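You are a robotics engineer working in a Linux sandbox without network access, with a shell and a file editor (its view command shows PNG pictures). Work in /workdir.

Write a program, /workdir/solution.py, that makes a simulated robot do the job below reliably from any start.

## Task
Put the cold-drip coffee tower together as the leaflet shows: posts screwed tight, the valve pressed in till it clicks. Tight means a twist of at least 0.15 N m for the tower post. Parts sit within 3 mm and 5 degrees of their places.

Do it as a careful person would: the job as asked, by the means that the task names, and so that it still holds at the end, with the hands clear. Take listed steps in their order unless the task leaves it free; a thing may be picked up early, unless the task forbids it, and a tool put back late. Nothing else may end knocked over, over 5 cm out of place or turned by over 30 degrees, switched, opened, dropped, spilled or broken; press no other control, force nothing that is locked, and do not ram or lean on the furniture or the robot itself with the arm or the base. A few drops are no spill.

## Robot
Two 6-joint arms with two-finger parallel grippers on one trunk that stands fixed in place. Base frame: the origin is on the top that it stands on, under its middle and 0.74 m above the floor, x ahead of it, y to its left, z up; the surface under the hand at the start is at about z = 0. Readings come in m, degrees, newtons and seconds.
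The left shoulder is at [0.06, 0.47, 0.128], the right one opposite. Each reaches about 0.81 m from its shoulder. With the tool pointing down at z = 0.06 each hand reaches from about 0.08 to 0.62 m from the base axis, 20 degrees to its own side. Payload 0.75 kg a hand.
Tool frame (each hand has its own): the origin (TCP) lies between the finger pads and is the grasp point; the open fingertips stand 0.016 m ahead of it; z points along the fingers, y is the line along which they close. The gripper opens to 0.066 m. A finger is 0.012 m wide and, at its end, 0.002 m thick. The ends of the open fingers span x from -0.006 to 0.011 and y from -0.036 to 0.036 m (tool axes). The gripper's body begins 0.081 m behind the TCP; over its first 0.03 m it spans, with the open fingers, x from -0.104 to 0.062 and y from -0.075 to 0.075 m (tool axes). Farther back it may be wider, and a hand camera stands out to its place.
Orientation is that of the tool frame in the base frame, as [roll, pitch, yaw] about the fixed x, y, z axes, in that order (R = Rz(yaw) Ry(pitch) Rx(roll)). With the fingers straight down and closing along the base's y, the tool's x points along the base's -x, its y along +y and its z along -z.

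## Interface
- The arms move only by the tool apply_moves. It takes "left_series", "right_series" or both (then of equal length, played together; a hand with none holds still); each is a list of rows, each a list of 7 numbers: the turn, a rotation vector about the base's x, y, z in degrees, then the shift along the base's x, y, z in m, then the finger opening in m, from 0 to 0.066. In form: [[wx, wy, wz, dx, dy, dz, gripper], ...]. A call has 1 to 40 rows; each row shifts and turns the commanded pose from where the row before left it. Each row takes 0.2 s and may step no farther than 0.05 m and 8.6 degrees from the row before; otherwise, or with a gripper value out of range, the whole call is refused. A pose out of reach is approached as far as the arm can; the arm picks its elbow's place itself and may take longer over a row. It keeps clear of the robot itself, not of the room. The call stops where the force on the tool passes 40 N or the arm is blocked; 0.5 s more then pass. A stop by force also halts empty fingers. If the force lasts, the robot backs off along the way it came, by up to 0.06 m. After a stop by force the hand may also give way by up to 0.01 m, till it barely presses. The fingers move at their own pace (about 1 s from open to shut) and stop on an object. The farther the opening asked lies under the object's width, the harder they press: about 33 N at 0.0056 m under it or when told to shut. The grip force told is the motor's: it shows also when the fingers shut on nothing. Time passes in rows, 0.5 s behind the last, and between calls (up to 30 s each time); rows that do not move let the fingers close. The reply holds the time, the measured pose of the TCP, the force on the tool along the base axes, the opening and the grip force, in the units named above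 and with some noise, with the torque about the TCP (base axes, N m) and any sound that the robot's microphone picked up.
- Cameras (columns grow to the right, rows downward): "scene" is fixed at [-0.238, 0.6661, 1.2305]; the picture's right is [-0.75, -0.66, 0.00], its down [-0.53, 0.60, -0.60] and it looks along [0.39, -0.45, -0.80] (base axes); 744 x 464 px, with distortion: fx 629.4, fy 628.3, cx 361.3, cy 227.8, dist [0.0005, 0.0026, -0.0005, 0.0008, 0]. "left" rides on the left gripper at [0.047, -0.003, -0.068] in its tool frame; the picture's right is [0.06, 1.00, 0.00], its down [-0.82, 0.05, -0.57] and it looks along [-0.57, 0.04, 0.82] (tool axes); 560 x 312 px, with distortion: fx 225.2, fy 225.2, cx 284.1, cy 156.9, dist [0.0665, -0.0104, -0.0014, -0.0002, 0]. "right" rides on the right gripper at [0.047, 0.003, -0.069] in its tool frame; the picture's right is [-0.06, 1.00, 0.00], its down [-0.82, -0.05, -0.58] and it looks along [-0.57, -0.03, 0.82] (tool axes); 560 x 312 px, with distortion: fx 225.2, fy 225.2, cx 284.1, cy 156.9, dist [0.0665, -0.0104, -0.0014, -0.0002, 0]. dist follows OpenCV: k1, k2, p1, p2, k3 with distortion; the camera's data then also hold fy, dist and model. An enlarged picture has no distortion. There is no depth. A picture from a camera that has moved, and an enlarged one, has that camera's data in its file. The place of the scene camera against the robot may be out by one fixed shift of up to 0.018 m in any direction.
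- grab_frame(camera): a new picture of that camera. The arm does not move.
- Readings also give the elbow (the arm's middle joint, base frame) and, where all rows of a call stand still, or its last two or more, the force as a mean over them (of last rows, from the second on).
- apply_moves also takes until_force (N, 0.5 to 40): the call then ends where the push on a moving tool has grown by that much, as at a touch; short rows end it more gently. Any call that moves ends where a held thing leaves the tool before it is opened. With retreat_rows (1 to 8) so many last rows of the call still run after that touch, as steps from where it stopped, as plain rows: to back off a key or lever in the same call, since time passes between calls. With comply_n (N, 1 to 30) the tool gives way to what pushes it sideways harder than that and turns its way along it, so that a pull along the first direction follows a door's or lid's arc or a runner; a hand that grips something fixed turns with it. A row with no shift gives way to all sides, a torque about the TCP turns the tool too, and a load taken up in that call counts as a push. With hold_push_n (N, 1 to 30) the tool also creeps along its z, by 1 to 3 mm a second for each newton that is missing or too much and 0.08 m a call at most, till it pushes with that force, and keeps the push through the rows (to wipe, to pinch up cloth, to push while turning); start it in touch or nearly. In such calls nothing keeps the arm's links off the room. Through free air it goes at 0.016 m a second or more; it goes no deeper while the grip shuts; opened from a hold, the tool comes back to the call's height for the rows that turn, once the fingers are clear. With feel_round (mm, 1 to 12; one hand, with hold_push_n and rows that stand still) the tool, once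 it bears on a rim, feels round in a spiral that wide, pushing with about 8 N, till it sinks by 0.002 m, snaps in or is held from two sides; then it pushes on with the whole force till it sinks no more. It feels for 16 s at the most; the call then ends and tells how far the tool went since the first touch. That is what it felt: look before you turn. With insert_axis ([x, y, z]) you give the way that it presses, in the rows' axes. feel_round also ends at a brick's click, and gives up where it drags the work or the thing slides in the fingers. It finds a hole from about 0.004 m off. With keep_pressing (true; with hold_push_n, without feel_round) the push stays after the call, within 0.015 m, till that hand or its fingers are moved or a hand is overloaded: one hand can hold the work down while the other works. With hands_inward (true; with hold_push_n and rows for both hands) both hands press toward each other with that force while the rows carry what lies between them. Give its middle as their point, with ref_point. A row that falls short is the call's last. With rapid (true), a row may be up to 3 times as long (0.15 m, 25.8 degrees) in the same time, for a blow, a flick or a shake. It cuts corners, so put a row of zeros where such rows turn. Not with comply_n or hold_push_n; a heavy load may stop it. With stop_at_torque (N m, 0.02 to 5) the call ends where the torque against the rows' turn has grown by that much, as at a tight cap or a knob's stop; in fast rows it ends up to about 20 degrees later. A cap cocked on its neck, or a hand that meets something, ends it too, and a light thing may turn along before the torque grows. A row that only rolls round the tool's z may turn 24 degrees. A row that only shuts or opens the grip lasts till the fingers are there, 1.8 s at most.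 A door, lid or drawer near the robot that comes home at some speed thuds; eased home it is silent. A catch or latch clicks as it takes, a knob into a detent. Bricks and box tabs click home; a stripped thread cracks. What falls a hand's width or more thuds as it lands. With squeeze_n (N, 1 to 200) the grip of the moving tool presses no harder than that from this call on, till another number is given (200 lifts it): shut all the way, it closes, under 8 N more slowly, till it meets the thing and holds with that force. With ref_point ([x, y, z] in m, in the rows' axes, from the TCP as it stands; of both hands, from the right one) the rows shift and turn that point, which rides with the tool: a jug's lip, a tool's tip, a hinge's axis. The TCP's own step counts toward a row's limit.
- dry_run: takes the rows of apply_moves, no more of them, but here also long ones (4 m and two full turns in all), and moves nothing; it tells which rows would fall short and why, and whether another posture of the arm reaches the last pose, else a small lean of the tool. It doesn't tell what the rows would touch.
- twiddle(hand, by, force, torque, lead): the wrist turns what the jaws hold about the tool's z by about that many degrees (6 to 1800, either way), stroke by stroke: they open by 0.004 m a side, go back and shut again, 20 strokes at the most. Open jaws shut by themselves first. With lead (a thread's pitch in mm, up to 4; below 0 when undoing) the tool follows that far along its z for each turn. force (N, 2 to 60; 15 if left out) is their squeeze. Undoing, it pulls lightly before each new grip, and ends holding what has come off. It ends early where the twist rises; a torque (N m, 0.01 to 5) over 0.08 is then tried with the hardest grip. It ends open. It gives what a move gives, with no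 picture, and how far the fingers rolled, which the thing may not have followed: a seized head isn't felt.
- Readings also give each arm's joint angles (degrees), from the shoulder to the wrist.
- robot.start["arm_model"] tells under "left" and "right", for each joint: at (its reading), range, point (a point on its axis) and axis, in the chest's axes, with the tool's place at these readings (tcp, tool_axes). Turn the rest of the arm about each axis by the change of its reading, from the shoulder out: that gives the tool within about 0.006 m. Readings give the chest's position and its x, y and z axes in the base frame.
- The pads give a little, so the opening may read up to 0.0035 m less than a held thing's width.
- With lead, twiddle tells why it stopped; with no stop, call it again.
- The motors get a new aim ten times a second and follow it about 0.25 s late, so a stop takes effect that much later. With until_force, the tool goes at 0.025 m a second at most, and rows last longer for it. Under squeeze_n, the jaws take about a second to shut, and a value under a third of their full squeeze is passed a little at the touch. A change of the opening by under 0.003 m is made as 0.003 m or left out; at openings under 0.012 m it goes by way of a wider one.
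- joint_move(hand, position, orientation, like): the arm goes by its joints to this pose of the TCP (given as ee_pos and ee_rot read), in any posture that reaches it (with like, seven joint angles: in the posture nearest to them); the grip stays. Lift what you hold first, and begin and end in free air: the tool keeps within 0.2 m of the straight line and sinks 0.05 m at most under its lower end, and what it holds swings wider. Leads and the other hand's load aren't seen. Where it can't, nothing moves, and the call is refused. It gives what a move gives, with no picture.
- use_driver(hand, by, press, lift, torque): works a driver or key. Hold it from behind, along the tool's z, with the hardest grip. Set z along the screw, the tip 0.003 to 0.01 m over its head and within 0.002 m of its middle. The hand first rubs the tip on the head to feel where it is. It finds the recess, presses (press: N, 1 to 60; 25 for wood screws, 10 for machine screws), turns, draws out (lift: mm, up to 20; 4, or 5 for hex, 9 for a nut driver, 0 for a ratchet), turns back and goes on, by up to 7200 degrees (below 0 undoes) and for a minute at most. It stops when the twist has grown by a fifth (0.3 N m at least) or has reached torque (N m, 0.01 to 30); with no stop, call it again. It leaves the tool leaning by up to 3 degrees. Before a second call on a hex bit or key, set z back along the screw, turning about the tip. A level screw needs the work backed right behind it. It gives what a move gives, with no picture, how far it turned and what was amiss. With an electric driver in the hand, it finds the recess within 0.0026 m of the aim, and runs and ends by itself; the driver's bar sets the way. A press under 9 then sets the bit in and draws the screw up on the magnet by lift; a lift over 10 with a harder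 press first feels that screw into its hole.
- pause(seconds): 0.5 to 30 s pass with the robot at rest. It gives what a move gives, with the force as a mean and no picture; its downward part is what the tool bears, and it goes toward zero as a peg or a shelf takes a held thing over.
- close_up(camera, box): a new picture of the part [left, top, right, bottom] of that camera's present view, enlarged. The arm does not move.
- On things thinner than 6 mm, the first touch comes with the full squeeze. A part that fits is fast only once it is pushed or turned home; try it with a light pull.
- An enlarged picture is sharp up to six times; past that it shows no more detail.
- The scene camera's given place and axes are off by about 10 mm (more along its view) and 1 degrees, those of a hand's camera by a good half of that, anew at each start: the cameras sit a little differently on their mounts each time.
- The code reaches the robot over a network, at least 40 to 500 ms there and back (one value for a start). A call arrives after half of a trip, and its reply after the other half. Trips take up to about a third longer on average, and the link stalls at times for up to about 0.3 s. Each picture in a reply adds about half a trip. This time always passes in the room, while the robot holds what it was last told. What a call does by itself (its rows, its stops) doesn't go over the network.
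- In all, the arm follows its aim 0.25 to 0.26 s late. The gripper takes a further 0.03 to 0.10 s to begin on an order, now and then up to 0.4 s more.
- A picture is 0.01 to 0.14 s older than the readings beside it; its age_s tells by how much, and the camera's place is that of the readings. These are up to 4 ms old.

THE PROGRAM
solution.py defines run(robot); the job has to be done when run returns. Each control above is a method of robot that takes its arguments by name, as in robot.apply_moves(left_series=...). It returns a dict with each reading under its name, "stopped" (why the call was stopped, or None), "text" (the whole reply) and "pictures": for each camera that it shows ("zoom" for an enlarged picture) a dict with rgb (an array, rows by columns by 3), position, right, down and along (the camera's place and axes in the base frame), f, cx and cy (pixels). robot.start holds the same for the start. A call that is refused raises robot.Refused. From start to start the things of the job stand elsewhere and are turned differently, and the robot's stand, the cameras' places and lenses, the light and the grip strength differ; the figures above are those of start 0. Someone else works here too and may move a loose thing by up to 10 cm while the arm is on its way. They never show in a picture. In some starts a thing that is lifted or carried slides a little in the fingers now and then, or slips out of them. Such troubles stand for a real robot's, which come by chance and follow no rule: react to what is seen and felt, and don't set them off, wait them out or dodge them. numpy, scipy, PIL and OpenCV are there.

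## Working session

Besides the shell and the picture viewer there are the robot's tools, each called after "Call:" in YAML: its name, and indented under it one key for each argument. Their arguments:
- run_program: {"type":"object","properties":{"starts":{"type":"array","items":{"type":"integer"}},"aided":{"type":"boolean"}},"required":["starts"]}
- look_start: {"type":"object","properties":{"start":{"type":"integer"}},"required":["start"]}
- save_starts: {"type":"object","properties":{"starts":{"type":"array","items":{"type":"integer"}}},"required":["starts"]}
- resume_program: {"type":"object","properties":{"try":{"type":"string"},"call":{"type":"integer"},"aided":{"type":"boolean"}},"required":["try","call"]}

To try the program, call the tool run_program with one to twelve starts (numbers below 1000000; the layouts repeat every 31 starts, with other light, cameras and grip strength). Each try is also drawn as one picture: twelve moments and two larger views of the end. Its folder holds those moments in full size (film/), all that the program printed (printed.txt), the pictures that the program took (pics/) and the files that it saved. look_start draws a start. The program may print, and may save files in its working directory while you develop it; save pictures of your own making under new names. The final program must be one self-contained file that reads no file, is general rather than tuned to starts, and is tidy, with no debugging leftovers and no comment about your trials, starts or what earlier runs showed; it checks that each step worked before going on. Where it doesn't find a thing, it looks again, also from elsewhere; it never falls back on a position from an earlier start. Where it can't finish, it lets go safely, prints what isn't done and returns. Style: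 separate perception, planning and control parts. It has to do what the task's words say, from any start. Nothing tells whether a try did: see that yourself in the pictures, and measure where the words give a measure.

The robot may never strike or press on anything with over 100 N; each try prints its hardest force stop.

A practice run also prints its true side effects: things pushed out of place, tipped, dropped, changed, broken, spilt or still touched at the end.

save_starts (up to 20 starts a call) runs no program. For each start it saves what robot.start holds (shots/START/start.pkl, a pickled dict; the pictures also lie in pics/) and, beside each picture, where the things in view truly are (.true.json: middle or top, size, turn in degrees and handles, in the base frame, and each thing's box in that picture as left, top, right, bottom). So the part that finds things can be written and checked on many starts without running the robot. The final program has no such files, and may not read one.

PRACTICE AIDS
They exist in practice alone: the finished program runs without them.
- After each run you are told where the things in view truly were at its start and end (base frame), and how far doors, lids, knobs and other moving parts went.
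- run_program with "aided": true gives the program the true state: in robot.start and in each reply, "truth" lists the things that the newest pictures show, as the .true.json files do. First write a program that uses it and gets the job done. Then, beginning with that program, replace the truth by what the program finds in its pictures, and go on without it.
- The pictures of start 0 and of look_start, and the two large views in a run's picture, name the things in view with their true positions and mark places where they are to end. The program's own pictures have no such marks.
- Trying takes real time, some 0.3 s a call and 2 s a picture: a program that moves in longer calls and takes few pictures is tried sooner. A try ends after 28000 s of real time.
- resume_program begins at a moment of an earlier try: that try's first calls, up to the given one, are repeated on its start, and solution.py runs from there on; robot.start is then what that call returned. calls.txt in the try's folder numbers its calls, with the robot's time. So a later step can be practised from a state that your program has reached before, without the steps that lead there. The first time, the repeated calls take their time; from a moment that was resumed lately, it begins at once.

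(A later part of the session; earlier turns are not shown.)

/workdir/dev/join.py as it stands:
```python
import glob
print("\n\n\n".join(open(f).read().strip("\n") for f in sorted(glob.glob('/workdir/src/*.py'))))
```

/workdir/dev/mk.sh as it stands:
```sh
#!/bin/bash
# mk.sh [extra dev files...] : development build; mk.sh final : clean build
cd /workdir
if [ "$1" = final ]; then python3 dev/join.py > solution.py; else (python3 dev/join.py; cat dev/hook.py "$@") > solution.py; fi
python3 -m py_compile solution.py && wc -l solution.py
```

```bash
cd /workdir && sed -n 640,660p runs/026_start3/log.txt | cut -c1-170; echo; n=$(grep -n "^\[1024 .*MOVED" runs/026_start3/log.txt | head -1| cut -d: -f1); sed -n "$((n-16)),$((n+22))p" runs/026_start3/log.txt | cut -c1-170; grep -E "screw (left|right)" runs/026_start3/log.txt; grep swing runs/026_start3/log.txt | awk '{print $1,$5,$9,$10,$11}' | awk 'NR%8==0' | tr '\n' ' '
```

```text
[455 814s 919]       glide  [ 1.1 -0.9  0.2] [ 0.1 -0.1  0. ] F [8.9, 5.1, 2.8] T [-0.06, 0.08, -0.01] z 197.9
[456 816s 919]       glide  [ 0.2  0.2 -0.1] [ 0.1 -0.1  0.1] F [10.7, 6.2, 2.8] T [-0.05, 0.18, 0.1] z 197.6
[457 817s 921]       grip 0 -> 20.2 33.0
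[458 818s 923]       swing -15 twist 0.146 base [(0.456, -0.048, 87.0)] F [9.5, 5.6, 3.6] off [-0.7 -0.9 49.8]
[459 820s 925]       swing -15 twist 0.003 base [(0.456, -0.048, 87.0)] F [12.2, 8.2, 2.4] off [-1.6 -1.6 49.9]
[460 821s 927]       swing -15 twist 0.230 base [(0.456, -0.048, 87.0)] F [11.6, 6.8, 1.4] off [-3.3 -4.1 50. ]
[461 822s 929]       swing -0 twist 0.092 base [(0.455, -0.048, 87.0)] F [14.8, 12.8, 2.1] off [-4.4 -4.4 50.4]
[462 823s 930]       grip 36.0 -> 36.3 0.0
[463 826s 931]       swing 45 twist 0.025 base [(0.455, -0.048, 87.0)] F [-9.9, -4.3, -3.4] off [ 1.9 -0.1 49.6]
[464 826s 932]    shot right f262 0.3s post:Y 0.65/1.00/1, base:? 0.92/0.15, dark s:Y 0.88/0.38/1, pale s:? 0.89/0.11, post:Y 1.00/0.42/3, post:Y 1.00/0.28/1, filter:Y 0.
[464 826s 932]    verify True  err[ 2.9  1.6 -0. ] tilt 0.0/0
[465 828s 933]       glide  [1.1 1.5 3.1] [ 0.2 -0.4  0.2] F [2.6, 0.8, -1.2] T [-0.04, 0.04, -0.01] z 200.8
[466 829s 934]       glide  [1.8 0.6 3.6] [ 0.4 -0.3  0. ] F [5.6, 3.2, 1.5] T [-0.1, -0.03, 0.05] z 201.4
[467 830s 934]       glide  [ 0.6  0.7 -1.1] [0.  0.1 0. ] F [11.5, 5.9, 2.6] T [-0.07, 0.15, 0.1] z 196.7
[468 831s 935]       glide  [-0.1  0.2 -1.5] [0.  0.1 0. ] F [11.1, 5.3, 3.1] T [-0.07, 0.17, 0.1] z 196.3
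[469 832s 936]       grip 0 -> 20.2 32.8
[470 834s 938]       swing -15 twist 0.128 base [(0.455, -0.048, 87.0)] F [13.9, 9.2, 3.6] off [-0.2 -2.1 48.3]
[471 835s 940]       swing -15 twist 0.019 base [(0.455, -0.048, 87.0)] F [14.3, 9.7, 3.3] off [-2.2 -3.9 48.5]
[472 837s 943] MOVED tower post [ 463. -122.  187.] -> [ 466. -121.  186.] tilt 0 yaw 45.0
[472 837s 943]    REPLY apply_moves stopped in row 4 (right hand): the held thing left the tool; the commanded pose is now the measured one ['stopped in row 4 (right hand
[472 837s 943] PRINT post: stopped in row 4 (right hand): the held thing left the tool; the commanded pose is now the measured one

[1011 1718s 1853]    takes False [-1.1 -2.3 11.3] [-0.8  0.3  0. ] drop 0.017999999999999988
[1012 1721s 1857]       glide  [ 0.4 -0.2  0. ] [-0.2  0.1 -0. ] F [-6.3, -8.9, -6.0] T [0.11, -0.13, 0.05] z 241.1
[1013 1722s 1858]       glide  [0.7 1.  7.6] [ 0.8 -0.5 -0.1] F [-4.4, -5.8, -4.2] T [0.01, -0.01, 0.03] z 252.5
[1014 1722s 1859]    shot right f716 0.4s filter:Y 0.82/0.64/2, base:? 1.00/0.04, dark s:? 0.68/0.12, cup:? 0.99/0.09 | err[2.5 2.5 1.8] tilt 1.0/1
[1014 1722s 1859]   in hand [ 3.1  0.  -2.4] [0.1 0.3 0. ]
[1015 1722s 1860]    shot scene f3167 0.3s filter:Y 0.91/0.80/3, cup:Y 0.83/0.61/2, dark s:Y 0.76/0.27/25, post:? 0.98/0.44/69, post:Y 0.89/0.90/12, post:Y 0.85/0.87/6, f
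[1015 1722s 1861]    verify True  err[ 2.7  0.5 -0. ] tilt 0.1/0
[1015 1722s 1861]    verify True  err[ 2.7  0.5 -0. ] tilt 0.1/0
[1016 1725s 1863]       glide  [ 0.7  1.3 -0.7] [ 0. -0. -0.] F [5.7, 10.7, 2.0] T [-0.11, 0.15, -0.01] z 239.0
[1017 1726s 1864]       glide  [ 0.6  0.1 -0.1] [ 0. -0. -0.] F [7.3, 11.3, 4.3] T [-0.13, 0.19, -0.06] z 239.6
[1018 1727s 1865]       glide  [ 0.3 -0.4 -0.6] [ 0.  -0.  -0.1] F [4.4, 6.1, 0.3] T [0.03, 0.03, 0.0] z 239.1
[1019 1728s 1866]       glide touch [-0.6 -1.6  0.3] [-0.2  0.2  0. ] F [8.2, 10.2, 3.3] T [-0.18, 0.15, -0.04] z 236.4
[1020 1729s 1867]       glide touch [-0.7 -1.  -9.5] [-0.9  0.2  0.2] F [-0.1, -1.3, -1.7] T [0.18, -0.06, 0.04] z 223.6
[1021 1731s 1868]       glide touch [-2.6 -2.   2.6] [-0.  -0.1  0. ] F [3.0, 2.8, -1.5] T [0.04, -0.11, 0.05] z 232.7
[1022 1732s 1871]       glide touch [-3.5 -1.8 -9.7] [-0.7  0.9 -0.1] F [-5.3, -6.8, -3.7] T [0.05, -0.11, 0.02] z 212.4
[1023 1734s 1873]       glide touch [-1.8 -1.2 -9.4] [-0.8  0.6 -0.1] F [-1.9, -2.3, -1.6] T [-0.03, 0.09, -0.06] z 204.8
[1024 1734s 1874] MOVED grounds cup [452. -31. 157.] -> [452. -34. 157.] tilt 5 yaw -38.0
[1024 1734s 1874]       glide touch [-2.7 -4.4 -1.2] [-0.  -0.  -0.2] F [5.7, 9.0, 1.0] T [-0.03, 0.06, -0.05] z 204.9
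[1025 1736s 1877] MOVED grounds cup [452. -34. 157.] -> [450. -35. 159.] tilt 9 yaw -38.0
[1025 1736s 1877]       glide touch [-3.7 -4.3 -5.2] [-0.4  0.3  0.2] F [-3.3, -6.0, -2.9] T [0.17, -0.02, 0.09] z 197.1
[1025 1736s 1877]   lowered to 12.8
[1026 1736s 1878]    shot right f716 0.2s filter:Y 0.88/0.64/2, cup:? 0.25/0.17 | err[2.3 2.4 1.2] tilt 0.4/1
[1026 1736s 1878]   in hand [ 3.  -0.  -2.5] [0.1 0.5 0. ]
[1026 1736s 1878]    takes True [-2.  -4.5 12.7] [-0.3  0.2  0. ] drop 0.017999999999999988
[1027 1738s 1881]       grip 18.0 -> 18.3 0.1
[1028 1740s 1884] MOVED grounds cup [450. -35. 159.] -> [452. -33. 155.] tilt 0 yaw -38.0
[1028 1740s 1884]       glide  [-1.4 -1.7 -1.7] [-0.   0.1 -0.1] F [-5.9, -8.8, -4.2] T [0.12, -0.13, 0.05] z 245.7
[1029 1740s 1885]    shot right f1059 0.4s filter:Y 0.94/0.82/2, cup:Y 0.96/0.29/7 | err[2.4 2.8 1.6] tilt 0.3/0
[1030 1740s 1886]    shot scene f3697 0.4s filter:Y 0.67/1.00/5, dark s:Y 0.56/0.45/16, post:? 1.00/0.29/86, post:Y 0.89/0.91/16, post:Y 0.82/0.91/33, funnel:? 0.85/0.17,
[1030 1740s 1886]    takes True [-1.1 -0.7  1.4] [ 0.1 -0.2 -0. ] drop 0
[1030 1740s 1886]   CHECK filter stone True [-1.  -0.7  0.8] [ 0.1 -0.1 -0. ]
[1030 1740s 1886] STATE step 8 sprinkler dish
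[1030 1740s 1886]   errand 2.6 right 30 direct
[1030 1740s 1886]   take right sprinkler dish 14 (0, 0) lean 30 yaw 75
[1031 1742s 1888]       grip 66.0 -> 65.9 0.0
[1032 1748s 1891]       travel right [ -19.1   12.7  100.5   33.3   73.1 -105.3] err [-9.1 -7.3 -0.9]
[1033 1748s 1892]    shot right f560 0.2s sprink:Y 0.95/1.00/2 | err[5.4 1.7 0. ] tilt 0.0/0
[1033 1748s 1892]    fingers True 0.94 5
[1034 1751s 1893]       glide  [-11.7  -4.7  -4.1] [-0.2  2.  -1.6] F [1.2, -1.8, 3.3] T [0.08, 0.15, 0.09] z 59.4
[304 542s 653]   screw right entry 20 pinch 50 lean 25 back 75 sweep 150
[479 844s 951]   screw right entry 20 pinch 26 lean 0 back 165 sweep 325
[557 960s 1053]   screw left entry 30 pinch 50 lean 45 back 60 sweep 120
[749 1292s 1406]   screw right entry 20 pinch 50 lean 25 back 70 sweep 145
[778 1336s 1448]   screw right entry 20 pinch 50 lean 15 back 65 sweep 130
[337 150 [(0.443, -0.035, 96.0)] [367 -40 [(0.457, -0.048, 87.0)] [392 -110 [(0.457, -0.048, 87.0)] [413 -15 [(0.456, -0.049, 87.0)] [426 -15 [(0.456, -0.048, 87.0)] [447 -15 [(0.456, -0.048, 87.0)] [461 -0 [(0.455, -0.048, 87.0)] [503 -0 [(0.456, -0.048, 87.0)] [571 60 [(0.456, -0.048, 87.0)] [599 -10 [(0.456, -0.048, 88.0)] [628 -110 [(0.456, -0.047, 88.0)] [648 120 [(0.456, -0.046, 88.0)] [673 -10 [(0.458, -0.044, 91.0)] [687 120 [(0.46, -0.041, 93.0)] [707 -15 [(0.46, -0.041, 93.0)] [800 -110 [(0.457, -0.04, 93.0)] [823 130 [(0.451, -0.038, 97.0)] [849 -20 [(0.445, -0.036, 100.0)] [874 -110 [(0.445, -0.036, 100.0)] [890 -15 [(0.439, -0.034, 104.0)] [910 -15 [(0.439, -0.034, 104.0)] 
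```

```bash
cd /workdir && dev/mk.sh && cat dev/sum.sh
```

```text
3009 solution.py
#!/bin/bash
# sum.sh RUN : the unusual lines of each try's log
for d in /workdir/runs/$1*; do echo "== $(basename $d)"; grep -E "REPLY|takes False|RELAY|LOSE|SEARCH|search done|PRINT|PUT|Traceback|CHECK.*False|DISOWN|MOVED|RECONSIDERED|VERIFY False|FOLLOWED" $d/log.txt | grep -v -E "heard: snap|tower is built|MOVED (leaflet|.*book)" | python3 -c "
import sys,re
for l in sys.stdin:
    m=re.search(r'MOVED.*\[(.*?)\] -> \[(.*?)\]',l)
    if m:
        a,b=[[float(x) for x in g.split()] for g in m.groups()]
        if sum((x-y)**2 for x,y in zip(a,b))**.5<9: continue
    print(re.sub(r' \d+s \d+\]',']',re.sub(' +',' ',l.rstrip()))[:${2:-150}])
"; done
```

Call:
run_program:
  starts: [3,31,32,33,35,36,37,38,39,40]
  aided: true

```text
start 3: the program ran to its end; ended at 1643 s after 1034 calls; force stops 0; side effects: none; picture: runs/027_start3/film.png
truly, at the start (base frame, m): coffee tower base middle [0.433, -0.027, 0.073], turned 102.0 degrees; coffee carafe middle [0.453, 0.148, 0.036], turned -1.0 degrees; carafe funnel middle [0.14, 0.107, 0.01], turned -71.0 degrees; dark tower shelf middle [0.284, 0.335, 0.015], turned 96.0 degrees; pale tower shelf middle [0.454, 0.339, 0.018], turned -84.0 degrees; grounds cup middle [0.353, -0.353, 0.037], turned 128.0 degrees; filter stone middle [0.251, -0.07, 0.022], turned -107.0 degrees; sprinkler dish middle [0.476, -0.443, 0.01], turned 0.0 degrees; water flask middle [0.147, -0.304, 0.04], turned -57.0 degrees; flask lid middle [0.579, -0.143, 0.014], turned -157.0 degrees; tower post middle [0.117, -0.059, 0.05], turned -96.0 degrees; tower post middle [0.167, -0.137, 0.05], turned -99.0 degrees; tower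 post middle [0.248, -0.219, 0.05], turned -54.0 degrees; drip valve middle [0.341, -0.217, 0.02], turned -119.0 degrees; leaflet middle [0.641, 0.315, 0.133], turned -90.0 degrees
truly, at the end (base frame, m): coffee tower base middle [0.443, -0.019, 0.073], turned 96.0 degrees; coffee carafe middle [0.457, -0.017, 0.06], turned 20.0 degrees; carafe funnel middle [0.458, -0.017, 0.099], turned 142.0 degrees; dark tower shelf middle [0.431, -0.021, 0.13], turned 96.0 degrees; pale tower shelf middle [0.431, -0.021, 0.228], turned 96.0 degrees; grounds cup middle [0.457, -0.018, 0.155], turned -41.0 degrees; filter stone middle [0.456, -0.018, 0.161], turned -155.0 degrees; sprinkler dish middle [0.458, -0.018, 0.195], turned -25.0 degrees; water flask middle [0.456, -0.019, 0.279], turned -110.0 degrees; flask lid middle [0.456, -0.021, 0.326], turned 155.0 degrees; tower post middle [0.464, -0.089, 0.186], turned 84.0 degrees; tower post middle [0.449, 0.054, 0.186], turned -41.0 degrees; tower post middle [0.395, -0.025, 0.186], turned 79.0 degrees; drip valve middle [0.456, -0.019, 0.23], turned -159.0 degrees; leaflet middle [0.641, 0.315, 0.133], turned -90.0 degrees
[511] post: the left arm can't go straight on
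[1034] The tower is built.
[1034] real 1521s, in calls 1313s, calls 1034, cwd /workdir/runs/027_start3

start 31: the program ran to its end; ended at 1148 s after 765 calls; force stops 0; side effects: none; picture: runs/027_start31/film.png
truly, at the start (base frame, m): coffee tower base middle [0.187, -0.078, 0.073], turned 87.0 degrees; coffee carafe middle [0.338, 0.053, 0.036], turned 118.0 degrees; carafe funnel middle [0.009, 0.15, 0.01], turned -9.0 degrees; dark tower shelf middle [0.23, 0.29, 0.018], turned -90.0 degrees; pale tower shelf middle [0.368, 0.373, 0.015], turned 77.0 degrees; grounds cup middle [0.511, -0.364, 0.037], turned -118.0 degrees; filter stone middle [0.259, -0.37, 0.022], turned -27.0 degrees; sprinkler dish middle [0.423, -0.497, 0.01], turned -168.0 degrees; water flask middle [0.219, -0.476, 0.04], turned -95.0 degrees; flask lid middle [0.509, -0.139, 0.014], turned 76.0 degrees; tower post middle [0.105, -0.206, 0.05], turned -84.0 degrees; tower post middle [0.284, -0.24, 0.05], turned -70.0 degrees; tower post middle [0.164, -0.241, 0.05], turned -111.0 degrees; drip valve middle [0.403, -0.062, 0.02], turned 23.0 degrees; leaflet middle [0.556, 0.289, 0.133], turned -91.0 degrees
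truly, at the end (base frame, m): coffee tower base middle [0.185, -0.078, 0.073], turned 86.0 degrees; coffee carafe middle [0.198, -0.08, 0.06], turned -95.0 degrees; dark tower shelf middle [0.174, -0.077, 0.13], turned 86.0 degrees; pale tower shelf middle [0.174, -0.078, 0.228], turned 86.0 degrees; grounds cup middle [0.199, -0.079, 0.155], turned 173.0 degrees; filter stone middle [0.198, -0.078, 0.161], turned -178.0 degrees; sprinkler dish middle [0.199, -0.08, 0.195], turned 147.0 degrees; water flask middle [0.199, -0.081, 0.279], turned 36.0 degrees; flask lid middle [0.199, -0.08, 0.326], turned -156.0 degrees; tower post middle [0.204, -0.008, 0.186], turned -3.0 degrees; tower post middle [0.194, -0.151, 0.186], turned 8.0 degrees; tower post middle [0.137, -0.075, 0.186], turned -33.0 degrees; drip valve middle [0.199, -0.08, 0.23], turned -47.0 degrees
[541] sprinkler dish: stopped in row 6 (right hand): the held thing left the tool; the commanded pose is now the measured one
[560] sprinkler dish: the sprinkler dish is not where it was
[765] The tower is built.
[765] real 1134s, in calls 899s, calls 765, cwd /workdir/runs/027_start31

start 32: the program ran to its end; ended at 1293 s after 828 calls; force stops 0; side effects: none; picture: runs/027_start32/film.png
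truly, at the start (base frame, m): coffee tower base middle [0.306, -0.016, 0.073], turned 9.0 degrees; coffee carafe middle [0.458, 0.222, 0.036], turned -108.0 degrees; carafe funnel middle [0.332, 0.155, 0.01], turned 102.0 degrees; dark tower shelf middle [0.18, 0.261, 0.006], turned 110.0 degrees; pale tower shelf middle [0.433, 0.44, 0.017], turned 81.0 degrees; grounds cup middle [0.579, -0.309, 0.037], turned -101.0 degrees; filter stone middle [0.529, 0.044, 0.022], turned 14.0 degrees; sprinkler dish middle [0.318, -0.249, 0.01], turned 133.0 degrees; water flask middle [0.292, -0.395, 0.04], turned 123.0 degrees; flask lid middle [0.639, -0.052, 0.014], turned -160.0 degrees; tower post middle [0.306, -0.175, 0.05], turned -68.0 degrees; tower post middle [0.213, -0.134, 0.05], turned -108.0 degrees; tower post middle [0.153, -0.24, 0.05], turned -76.0 degrees; drip valve middle [0.527, -0.406, 0.02], turned -52.0 degrees; leaflet middle [0.654, 0.325, 0.133], turned -89.0 degrees
truly, at the end (base frame, m): coffee tower base middle [0.308, -0.02, 0.073], turned 9.0 degrees; coffee carafe middle [0.311, -0.033, 0.06], turned -22.0 degrees; carafe funnel middle [0.311, -0.033, 0.099], turned 118.0 degrees; dark tower shelf middle [0.306, -0.008, 0.13], turned 9.0 degrees; pale tower shelf middle [0.306, -0.008, 0.228], turned 9.0 degrees; grounds cup middle [0.31, -0.033, 0.155], turned 43.0 degrees; filter stone middle [0.31, -0.032, 0.161], turned -9.0 degrees; sprinkler dish middle [0.311, -0.034, 0.195], turned -129.0 degrees; water flask middle [0.31, -0.034, 0.279], turned -107.0 degrees; flask lid middle [0.309, -0.034, 0.326], turned -163.0 degrees; tower post middle [0.381, -0.021, 0.186], turned 20.0 degrees; tower post middle [0.3, 0.028, 0.186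], turned -57.0 degrees; tower post middle [0.239, -0.044, 0.186], turned -68.0 degrees; drip valve middle [0.311, -0.033, 0.23], turned 145.0 degrees
[518] cup: stopped in row 5 (right hand): the held thing left the tool; the commanded pose is now the measured one
[766] lid: the lid is not where it was
[784] lid: the lid is not where it was
[828] The tower is built.
[828] real 1254s, in calls 1009s, calls 828, cwd /workdir/runs/027_start32

start 33: the program ran to its end; ended at 1565 s after 1052 calls; force stops 0; side effects: none; picture: runs/027_start33/film.png
truly, at the start (base frame, m): coffee tower base middle [0.231, 0.12, 0.073], turned -15.0 degrees; coffee carafe middle [0.423, 0.159, 0.036], turned -18.0 degrees; carafe funnel middle [0.191, -0.125, 0.01], turned 72.0 degrees; dark tower shelf middle [0.25, 0.33, 0.015], turned -48.0 degrees; pale tower shelf middle [0.444, 0.385, 0.016], turned 104.0 degrees; grounds cup middle [0.492, -0.346, 0.037], turned -32.0 degrees; filter stone middle [0.536, -0.028, 0.022], turned 91.0 degrees; sprinkler dish middle [0.169, -0.273, 0.01], turned 37.0 degrees; water flask middle [0.524, -0.197, 0.042], turned -120.0 degrees; flask lid middle [0.383, -0.498, 0.014], turned 111.0 degrees; tower post middle [0.366, -0.228, 0.05], turned -59.0 degrees; tower post middle [0.252, -0.214, 0.05], turned -53.0 degrees; tower post middle [0.309, -0.379, 0.05], turned -109.0 degrees; drip valve middle [0.39, 0.033, 0.02], turned 139.0 degrees; leaflet middle [0.64, 0.338, 0.133], turned -90.0 degrees
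truly, at the end (base frame, m): coffee tower base middle [0.233, 0.124, 0.073], turned -13.0 degrees; coffee carafe middle [0.23, 0.111, 0.06], turned 49.0 degrees; carafe funnel middle [0.23, 0.112, 0.099], turned 179.0 degrees; dark tower shelf middle [0.237, 0.135, 0.13], turned -13.0 degrees; pale tower shelf middle [0.236, 0.135, 0.228], turned -13.0 degrees; grounds cup middle [0.23, 0.111, 0.155], turned 138.0 degrees; filter stone middle [0.23, 0.11, 0.161], turned 110.0 degrees; sprinkler dish middle [0.23, 0.111, 0.195], turned 132.0 degrees; water flask middle [0.23, 0.11, 0.279], turned -45.0 degrees; flask lid middle [0.231, 0.109, 0.326], turned 97.0 degrees; tower post middle [0.301, 0.095, 0.186], turned -143.0 degrees; tower post middle [0.244, 0.171, 0.186], turned -71.0 degrees; tower post middle [0.16, 0.127, 0.186], turned -46.0 degrees; drip valve middle [0.23, 0.11, 0.23], turned -35.0 degrees
[626] cup: the cup doesn't go into its place
[736] cup: the cup doesn't go into its place
[1052] The tower is built.
[1052] real 1606s, in calls 1320s, calls 1052, cwd /workdir/runs/027_start33

start 35: the program ran to its end; ended at 1161 s after 760 calls; force stops 0; side effects: none; picture: runs/027_start35/film.png
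truly, at the start (base frame, m): coffee tower base middle [0.322, 0.084, 0.073], turned -85.0 degrees; coffee carafe middle [0.123, 0.08, 0.036], turned 162.0 degrees; carafe funnel middle [0.126, 0.264, 0.01], turned -168.0 degrees; dark tower shelf middle [0.244, 0.329, 0.016], turned 84.0 degrees; pale tower shelf middle [0.375, 0.393, 0.018], turned -89.0 degrees; grounds cup middle [0.45, 0.077, 0.037], turned 176.0 degrees; filter stone middle [0.187, -0.202, 0.022], turned -49.0 degrees; sprinkler dish middle [0.24, -0.413, 0.01], turned -82.0 degrees; water flask middle [0.162, -0.05, 0.04], turned -112.0 degrees; flask lid middle [0.395, -0.377, 0.014], turned 139.0 degrees; tower post middle [0.331, -0.051, 0.05], turned -128.0 degrees; tower post middle [0.255, -0.099, 0.05], turned -127.0 degrees; tower post middle [0.123, -0.261, 0.05], turned -111.0 degrees; drip valve middle [0.497, -0.004, 0.02], turned -131.0 degrees; leaflet middle [0.604, 0.34, 0.133], turned -90.0 degrees
truly, at the end (base frame, m): coffee tower base middle [0.322, 0.087, 0.073], turned -84.0 degrees; coffee carafe middle [0.308, 0.085, 0.06], turned 96.0 degrees; carafe funnel middle [0.308, 0.085, 0.099], turned 39.0 degrees; dark tower shelf middle [0.334, 0.088, 0.13], turned -84.0 degrees; pale tower shelf middle [0.333, 0.089, 0.228], turned -84.0 degrees; grounds cup middle [0.308, 0.086, 0.155], turned 94.0 degrees; filter stone middle [0.309, 0.086, 0.161], turned -7.0 degrees; sprinkler dish middle [0.308, 0.086, 0.195], turned -126.0 degrees; water flask middle [0.308, 0.086, 0.279], turned -37.0 degrees; flask lid middle [0.308, 0.085, 0.326], turned 43.0 degrees; tower post middle [0.37, 0.092, 0.186], turned 103.0 degrees; tower post middle [0.301, 0.157, 0.186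], turned -168.0 degrees; tower post middle [0.316, 0.014, 0.186], turned -83.0 degrees; drip valve middle [0.308, 0.086, 0.23], turned -25.0 degrees
[114] dark shelf: stopped in row 6 (left hand): the held thing left the tool; the commanded pose is now the measured one
[760] The tower is built.
[760] real 1151s, in calls 905s, calls 760, cwd /workdir/runs/027_start35

start 36: the program ran to its end; ended at 1739 s after 830 calls; force stops 0; side effects: none; picture: runs/027_start36/film.png
truly, at the start (base frame, m): coffee tower base middle [0.19, -0.032, 0.073], turned 98.0 degrees; coffee carafe middle [0.458, 0.058, 0.036], turned 143.0 degrees; carafe funnel middle [0.381, 0.182, 0.01], turned -166.0 degrees; dark tower shelf middle [0.119, 0.232, 0.006], turned 141.0 degrees; pale tower shelf middle [0.448, 0.348, 0.018], turned -108.0 degrees; grounds cup middle [0.464, -0.051, 0.037], turned 62.0 degrees; filter stone middle [0.533, -0.421, 0.022], turned 89.0 degrees; sprinkler dish middle [0.318, -0.183, 0.01], turned 5.0 degrees; water flask middle [0.523, -0.16, 0.042], turned -28.0 degrees; flask lid middle [0.18, -0.29, 0.014], turned -94.0 degrees; tower post middle [0.325, -0.079, 0.05], turned -66.0 degrees; tower post middle [0.218, -0.168, 0.05], turned -104.0 degrees; tower post middle [0.363, -0.317, 0.05], turned -116.0 degrees; drip valve middle [0.404, -0.191, 0.015], turned -100.0 degrees; leaflet middle [0.655, 0.327, 0.133], turned -90.0 degrees
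truly, at the end (base frame, m): coffee tower base middle [0.186, -0.036, 0.073], turned 99.0 degrees; coffee carafe middle [0.2, -0.034, 0.06], turned 39.0 degrees; carafe funnel middle [0.199, -0.034, 0.099], turned -58.0 degrees; dark tower shelf middle [0.174, -0.039, 0.13], turned 99.0 degrees; pale tower shelf middle [0.175, -0.038, 0.228], turned 99.0 degrees; grounds cup middle [0.198, -0.035, 0.155], turned -179.0 degrees; filter stone middle [0.199, -0.035, 0.161], turned -97.0 degrees; sprinkler dish middle [0.198, -0.035, 0.195], turned -158.0 degrees; water flask middle [0.199, -0.035, 0.279], turned -17.0 degrees; flask lid middle [0.199, -0.034, 0.326], turned -12.0 degrees; tower post middle [0.188, 0.037, 0.186], turned -24.0 degrees; tower post middle [0.138, -0.044, 0.186], turned -162.0 degrees; tower post middle [0.211, -0.105, 0.186], turned -16.0 degrees; drip valve middle [0.199, -0.034, 0.23], turned 139.0 degrees; leaflet middle [0.655, 0.327, 0.133], turned -90.0 degrees
[550] cup: the cup is not where it was
[830] The tower is built.
[830] real 1512s, in calls 1185s, calls 830, cwd /workdir/runs/027_start36

start 37: the program ran to its end; ended at 1187 s after 766 calls; force stops 0; side effects: none; picture: runs/027_start37/film.png
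truly, at the start (base frame, m): coffee tower base middle [0.328, 0.039, 0.073], turned -91.0 degrees; coffee carafe middle [0.465, 0.171, 0.036], turned -22.0 degrees; carafe funnel middle [0.443, 0.281, 0.01], turned -81.0 degrees; dark tower shelf middle [0.249, 0.239, 0.006], turned -171.0 degrees; pale tower shelf middle [0.435, 0.48, 0.014], turned -116.0 degrees; grounds cup middle [0.533, 0.023, 0.037], turned -176.0 degrees; filter stone middle [0.17, -0.016, 0.022], turned 86.0 degrees; sprinkler dish middle [0.574, -0.206, 0.01], turned 10.0 degrees; water flask middle [0.383, -0.15, 0.04], turned -139.0 degrees; flask lid middle [0.54, -0.312, 0.014], turned -139.0 degrees; tower post middle [0.282, -0.149, 0.05], turned -117.0 degrees; tower post middle [0.124, -0.12, 0.05], turned -101.0 degrees; tower post middle [0.274, -0.223, 0.05], turned -115.0 degrees; drip valve middle [0.438, -0.413, 0.02], turned 27.0 degrees; leaflet middle [0.65, 0.341, 0.133], turned -90.0 degrees
truly, at the end (base frame, m): coffee tower base middle [0.332, 0.04, 0.073], turned -92.0 degrees; coffee carafe middle [0.318, 0.04, 0.06], turned -160.0 degrees; carafe funnel middle [0.319, 0.041, 0.099], turned 1.0 degrees; dark tower shelf middle [0.344, 0.039, 0.13], turned -92.0 degrees; pale tower shelf middle [0.344, 0.04, 0.228], turned -92.0 degrees; grounds cup middle [0.319, 0.039, 0.155], turned -106.0 degrees; filter stone middle [0.318, 0.039, 0.161], turned 177.0 degrees; sprinkler dish middle [0.318, 0.038, 0.195], turned 144.0 degrees; water flask middle [0.319, 0.04, 0.279], turned -126.0 degrees; flask lid middle [0.319, 0.041, 0.326], turned -131.0 degrees; tower post middle [0.317, -0.031, 0.186], turned 147.0 degrees; tower post middle [0.321, 0.113, 0.186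], turned -85.0 degrees; tower post middle [0.381, 0.038, 0.186], turned 157.0 degrees; drip valve middle [0.319, 0.041, 0.23], turned 79.0 degrees; leaflet middle [0.65, 0.341, 0.133], turned -90.0 degrees
[48] carafe: stopped in row 6 (left hand): the held thing left the tool; the commanded pose is now the measured one
[766] The tower is built.
[766] real 1162s, in calls 929s, calls 766, cwd /workdir/runs/027_start37

start 38: the program ran to its end; ended at 1199 s after 702 calls; force stops 0; side effects: none; picture: runs/027_start38/film.png
truly, at the start (base frame, m): coffee tower base middle [0.164, 0.115, 0.073], turned 95.0 degrees; coffee carafe middle [0.325, 0.089, 0.036], turned 48.0 degrees; carafe funnel middle [0.429, 0.218, 0.01], turned -42.0 degrees; dark tower shelf middle [0.208, 0.338, 0.018], turned 93.0 degrees; pale tower shelf middle [0.384, 0.428, 0.018], turned -73.0 degrees; grounds cup middle [0.079, -0.072, 0.037], turned -70.0 degrees; filter stone middle [0.314, -0.094, 0.022], turned 169.0 degrees; sprinkler dish middle [0.266, -0.247, 0.01], turned -81.0 degrees; water flask middle [0.456, -0.023, 0.04], turned -24.0 degrees; flask lid middle [0.491, -0.335, 0.014], turned 94.0 degrees; tower post middle [0.24, -0.141, 0.05], turned -55.0 degrees; tower post middle [0.154, -0.183, 0.05], turned -59.0 degrees; tower post middle [0.303, -0.318, 0.05], turned -125.0 degrees; drip valve middle [0.23, -0.04, 0.02], turned -16.0 degrees; leaflet middle [0.607, 0.336, 0.133], turned -90.0 degrees
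truly, at the end (base frame, m): coffee tower base middle [0.163, 0.118, 0.073], turned 94.0 degrees; coffee carafe middle [0.177, 0.119, 0.06], turned -116.0 degrees; carafe funnel middle [0.176, 0.118, 0.099], turned 83.0 degrees; dark tower shelf middle [0.151, 0.117, 0.13], turned 94.0 degrees; pale tower shelf middle [0.151, 0.117, 0.228], turned 94.0 degrees; grounds cup middle [0.176, 0.119, 0.155], turned -25.0 degrees; filter stone middle [0.177, 0.119, 0.161], turned 124.0 degrees; sprinkler dish middle [0.177, 0.118, 0.195], turned -70.0 degrees; water flask middle [0.176, 0.118, 0.279], turned 29.0 degrees; flask lid middle [0.176, 0.117, 0.326], turned 156.0 degrees; tower post middle [0.182, 0.047, 0.186], turned 107.0 degrees; tower post middle [0.171, 0.19, 0.186], turned 33.0 degrees; tower post middle [0.114, 0.114, 0.186], turned -165.0 degrees; drip valve middle [0.176, 0.119, 0.23], turned 162.0 degrees; leaflet middle [0.607, 0.336, 0.133], turned -90.0 degrees
[702] The tower is built.
[702] real 1153s, in calls 944s, calls 702, cwd /workdir/runs/027_start38

start 39: the program ran to its end; ended at 1152 s after 768 calls; force stops 0; side effects: none; picture: runs/027_start39/film.png
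truly, at the start (base frame, m): coffee tower base middle [0.316, -0.045, 0.073], turned -101.0 degrees; coffee carafe middle [0.306, 0.176, 0.036], turned -122.0 degrees; carafe funnel middle [0.149, 0.001, 0.01], turned -101.0 degrees; dark tower shelf middle [0.246, 0.425, 0.013], turned 27.0 degrees; pale tower shelf middle [0.42, 0.34, 0.018], turned -90.0 degrees; grounds cup middle [0.063, -0.092, 0.037], turned -111.0 degrees; filter stone middle [0.668, -0.129, 0.022], turned -121.0 degrees; sprinkler dish middle [0.343, -0.446, 0.01], turned -98.0 degrees; water flask middle [0.524, -0.032, 0.04], turned 2.0 degrees; flask lid middle [0.475, -0.481, 0.014], turned 56.0 degrees; tower post middle [0.151, -0.091, 0.05], turned -65.0 degrees; tower post middle [0.201, -0.133, 0.05], turned -65.0 degrees; tower post middle [0.215, -0.347, 0.05], turned -67.0 degrees; drip valve middle [0.587, -0.355, 0.02], turned -96.0 degrees; leaflet middle [0.605, 0.247, 0.133], turned -88.0 degrees
truly, at the end (base frame, m): coffee tower base middle [0.32, -0.042, 0.073], turned -101.0 degrees; coffee carafe middle [0.308, -0.039, 0.06], turned 170.0 degrees; carafe funnel middle [0.308, -0.039, 0.099], turned 152.0 degrees; dark tower shelf middle [0.331, -0.045, 0.13], turned -101.0 degrees; pale tower shelf middle [0.331, -0.045, 0.228], turned -101.0 degrees; grounds cup middle [0.306, -0.04, 0.155], turned 64.0 degrees; filter stone middle [0.306, -0.041, 0.161], turned -133.0 degrees; sprinkler dish middle [0.305, -0.04, 0.195], turned 69.0 degrees; water flask middle [0.306, -0.041, 0.279], turned -4.0 degrees; flask lid middle [0.306, -0.042, 0.326], turned 14.0 degrees; tower post middle [0.321, 0.031, 0.186], turned -81.0 degrees; tower post middle [0.368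, -0.052, 0.186], turned 28.0 degrees; tower post middle [0.293, -0.11, 0.186], turned -179.0 degrees; drip valve middle [0.307, -0.04, 0.23], turned -130.0 degrees; leaflet middle [0.605, 0.247, 0.133], turned -88.0 degrees
[768] The tower is built.
[768] real 1171s, in calls 948s, calls 768, cwd /workdir/runs/027_start39

start 40: the program ran to its end; ended at 1270 s after 760 calls; force stops 0; side effects: none; picture: runs/027_start40/film.png
truly, at the start (base frame, m): coffee tower base middle [0.186, -0.007, 0.073], turned 152.0 degrees; coffee carafe middle [0.448, -0.072, 0.036], turned 153.0 degrees; carafe funnel middle [0.425, 0.135, 0.01], turned 123.0 degrees; dark tower shelf middle [0.137, 0.284, 0.011], turned 174.0 degrees; pale tower shelf middle [0.407, 0.374, 0.012], turned -103.0 degrees; grounds cup middle [0.489, -0.39, 0.037], turned 137.0 degrees; filter stone middle [0.23, -0.492, 0.022], turned 72.0 degrees; sprinkler dish middle [0.287, -0.356, 0.01], turned 108.0 degrees; water flask middle [0.481, -0.289, 0.04], turned 180.0 degrees; flask lid middle [0.261, -0.252, 0.014], turned -103.0 degrees; tower post middle [0.149, -0.164, 0.05], turned -83.0 degrees; tower post middle [0.118, -0.242, 0.05], turned -84.0 degrees; tower post middle [0.105, -0.299, 0.05], turned -118.0 degrees; drip valve middle [0.009, -0.195, 0.02], turned -171.0 degrees; leaflet middle [0.599, 0.241, 0.133], turned -88.0 degrees
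truly, at the end (base frame, m): coffee tower base middle [0.187, -0.007, 0.073], turned 152.0 degrees; coffee carafe middle [0.194, 0.004, 0.06], turned -1.0 degrees; carafe funnel middle [0.194, 0.004, 0.099], turned 33.0 degrees; dark tower shelf middle [0.183, -0.017, 0.13], turned 152.0 degrees; pale tower shelf middle [0.181, -0.017, 0.228], turned 152.0 degrees; grounds cup middle [0.195, 0.004, 0.155], turned 8.0 degrees; filter stone middle [0.196, 0.004, 0.161], turned 179.0 degrees; sprinkler dish middle [0.195, 0.005, 0.195], turned 53.0 degrees; water flask middle [0.193, 0.004, 0.279], turned -81.0 degrees; flask lid middle [0.193, 0.004, 0.326], turned -110.0 degrees; tower post middle [0.164, -0.05, 0.186], turned 149.0 degrees; tower post middle [0.257, -0.029, 0.186], turned 63.0 degrees; tower post middle [0.13, 0.039, 0.186], turned 6.0 degrees; drip valve middle [0.193, 0.005, 0.23], turned -168.0 degrees; leaflet middle [0.599, 0.241, 0.133], turned -88.0 degrees
[619] valve: stopped in row 6 (right hand): the held thing left the tool; the commanded pose is now the measured one
[760] The tower is built.
[760] real 1203s, in calls 976s, calls 760, cwd /workdir/runs/027_start40
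```

```bash
cd /workdir && ls src dev && wc -l src/*.py && dev/sum.sh 027 160 | head -120
```

```text
dev:
boot.py
boot2.py
colours.py
e1.py
e2.py
e3.py
e4.py
e5.py
ed.py
env.py
finds.py
firstv.py
fitfinger.py
fitprof.py
flaws.py
geo0.py
gmm.py
hook.py
inhand.py
join.py
lib0.py
mk.sh
pano.py
plan.py
replay.py
s1.py
sh.py
sheet.py
sum.sh
t1.py
t2.py
t3.py
t4.py
t5.py
t6.py
t7.py
t8.py
tplan.py
tsearch.py
tturn.py
x1.py
x2.py
x3.py
x4.py
x5.py

src:
00_head.py
10_solids.py
12_parts.py
14_furniture.py
20_arm_model.py
22_robot_shapes.py
30_vision.py
35_search.py
40_estimate.py
45_world.py
50_room.py
52_views.py
54_grasps.py
56_errands.py
70_control.py
75_hand.py
80_task.py
   114 src/00_head.py
   232 src/10_solids.py
    39 src/12_parts.py
    20 src/14_furniture.py
    51 src/20_arm_model.py
    44 src/22_robot_shapes.py
   353 src/30_vision.py
   141 src/35_search.py
   183 src/40_estimate.py
   330 src/45_world.py
   141 src/50_room.py
    36 src/52_views.py
   219 src/54_grasps.py
    78 src/56_errands.py
   174 src/70_control.py
   338 src/75_hand.py
   362 src/80_task.py
  2855 total
== 027_start3
[33] errand 8.2 left 0 RELAY [0.2 0. ]
[50] PUT DOWN [250. 40.]
[101] takes False [1.4 1.6 4. ] [ 0.4 -0.4 -0. ] drop 0.0
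[511] PRINT post: the left arm can't go straight on
[1034] PRINT real 1521s, in calls 1313s, calls 1034, cwd /workdir/runs/027_start3
== 027_start31
[540] REPLY apply_moves stopped in row 6 (right hand): the held thing left the tool; the commanded pose is now the measured one ['stopped in row 6 (right hand):
[541] PRINT sprinkler dish: stopped in row 6 (right hand): the held thing left the tool; the commanded pose is now the measured one
[542] LOSE sprinkler dish
[548] SEARCH ['sprinkler dish']
[555] DISOWN sprinkler dish
[555] LOSE sprinkler dish
[555] RECONSIDERED sprinkler dish err[5.8 1.2 0. ] tilt 0.0/0
[555] search done; missing []
[559] MOVED sprinkler dish [ 408. -489. 10.] -> [ 367. -453. 10.] tilt 0 yaw -144.0
[560] LOSE sprinkler dish
[560] PRINT sprinkler dish: the sprinkler dish is not where it was
[566] SEARCH ['sprinkler dish']
[572] DISOWN sprinkler dish
[572] LOSE sprinkler dish
[572] RECONSIDERED sprinkler dish err[6.2 1.1 0. ] tilt 0.0/0
[572] search done; missing []
[765] PRINT real 1134s, in calls 899s, calls 765, cwd /workdir/runs/027_start31
== 027_start32
[33] DISOWN carafe
[33] LOSE carafe
[517] REPLY apply_moves stopped in row 5 (right hand): the held thing left the tool; the commanded pose is now the measured one ['stopped in row 5 (right hand):
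[518] PRINT cup: stopped in row 5 (right hand): the held thing left the tool; the commanded pose is now the measured one
[519] LOSE cup
[525] SEARCH ['cup']
[532] DISOWN cup
[532] LOSE cup
[532] RECONSIDERED cup err[ 0.2 -1.4 0. ] tilt 0.0/0
[532] search done; missing []
[766] LOSE lid
[766] PRINT lid: the lid is not where it was
[772] SEARCH ['lid']
[779] DISOWN lid
[779] LOSE lid
[779] RECONSIDERED lid err[ 0.8 -2. 0.3] tilt 0.0/0
[779] search done; missing []
[784] LOSE lid
[784] PRINT lid: the lid is not where it was
[790] SEARCH ['lid']
[797] DISOWN lid
[797] LOSE lid
[797] RECONSIDERED lid err[-0.8 -0.3 0.3] tilt 0.0/0
[797] search done; missing []
[828] PRINT real 1254s, in calls 1009s, calls 828, cwd /workdir/runs/027_start32
== 027_start33
[33] DISOWN flask
[33] LOSE flask
[38] DISOWN flask
[38] LOSE flask
[38] RECONSIDERED flask err[ 1.2 5.5 -0.7] tilt 25.6/26
[358] errand 4.5 right 0 RELAY [ 0.2 -0.1]
[373] PUT DOWN [190. -60.]
[526] takes False [ 0.3 0.8 17.5] [-2. 0.8 -0. ] drop 0.0
[544] takes False [ 2.3 1.3 17.3] [-4.6 0.5 -0. ] drop 0.0
[558] takes False [ 2. 1.4 18.8] [-0.5 0.5 -0. ] drop 0.0
[574] takes False [0.8 6.1 1.6] [ 1.1 -0.2 0. ] drop 0.0
[587] takes False [-1.1 -1.1 19.3] [-0.1 0.5 -0. ] drop 0.0
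[601] takes False [2.1 5.3 1.8] [ 0. -0.1 0. ] drop 0.0
[612] takes False [-1.5 3.3 19.8] [ 0.9 -0.2 0. ] drop 0.0
[626] takes False [ 0.2 -0.6 20. ] [ 0.1 0.5 -0. ] drop 0.0
[626] PRINT cup: the cup doesn't go into its place
[645] takes False [ 0.6 1.7 20.2] [ 1.6 -0.8 0. ] drop 0.0
[658] takes False [ 0.3 2. 20. ] [ 0.7 -0.2 0. ] drop 0.0
[672] takes False [ 3.9 1.4 20.4] [ 0.2 -0.7 0. ] drop 0.0
[684] takes False [ 1.2 2.2 20. ] [ 0.7 -0.9 0. ] drop 0.0
[700] takes False [-1.7 -3.1 20.1] [-1.7 0.7 -0. ] drop 0.0
[709] takes False [ 2.4 7.8 21. ] [ 5. -0.2 0. ] drop 0.0
[721] takes False [-1.7 -1.1 20.1] [-1.2 -0.1 -0. ] drop 0.0
[735] takes False [ 2.3 -0.7 20.5] [ 0.5 -0.2 0. ] drop 0.0
[736] PRINT cup: the cup doesn't go into its place
[742] PUT DOWN [170. -40.]
[978] takes False [-1.4 0.5 11.6] [-0.4 0.7 -0. ] drop 0.0
[993] takes False [ 0.5 0.7 11.4] [ 0.1 0.2 -0. ] drop 0.0
[1052] PRINT real 1606s, in calls 1320s, calls 1052, cwd /workdir/runs/027_start33
== 027_start35
[113] REPLY apply_moves stopped in row 6 (left hand): the held thing left the tool; the commanded pose is now the measured one ['stopped in row 6 (left hand): t
[114] PRINT dark shelf: stopped in row 6 (left hand): the held thing left the tool; the commanded pose is now the measured one
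[115] LOSE dark shelf
[121] SEARCH ['dark shelf']
[128] search done; missing []
[760] PRINT real 1151s, in calls 905s, calls 760, cwd /workdir/runs/027_start35
== 027_start36
[33] DISOWN flask
[33] LOSE flask
[33] DISOWN lid
[33] LOSE lid
[33] DISOWN sprinkler dish
[33] LOSE sprinkler dish
[38] DISOWN valve
[38] LOSE valve
[38] RECONSIDERED valve err[ 8.4 -0.4 -0.8] tilt 46.6/48
[38] DISOWN valve
[38] LOSE valve
[43] DISOWN flask
[43] LOSE flask
[43] RECONSIDERED flask err[11. 2.2 -2.4] tilt 26.9/26
[43] SEARCH ['valve']
[56] DISOWN valve
[56] LOSE valve
[56] RECONSIDERED valve err[ 8.1 -5.4 3.2] tilt 44.7/48
[56] DISOWN valve
[56] LOSE valve
[63] DISOWN valve
[63] LOSE valve
[63] RECONSIDERED valve err[10.8 -2.1 -1.2] tilt 44.7/48
[63] DISOWN valve
[63] LOSE valve
[66] DISOWN flask
[66] LOSE flask
[72] DISOWN valve
[72] LOSE valve
[72] RECONSIDERED valve err[ 7.7 -0.8 0.9] tilt 47.2/48
[77] DISOWN flask
[77] LOSE flask
```

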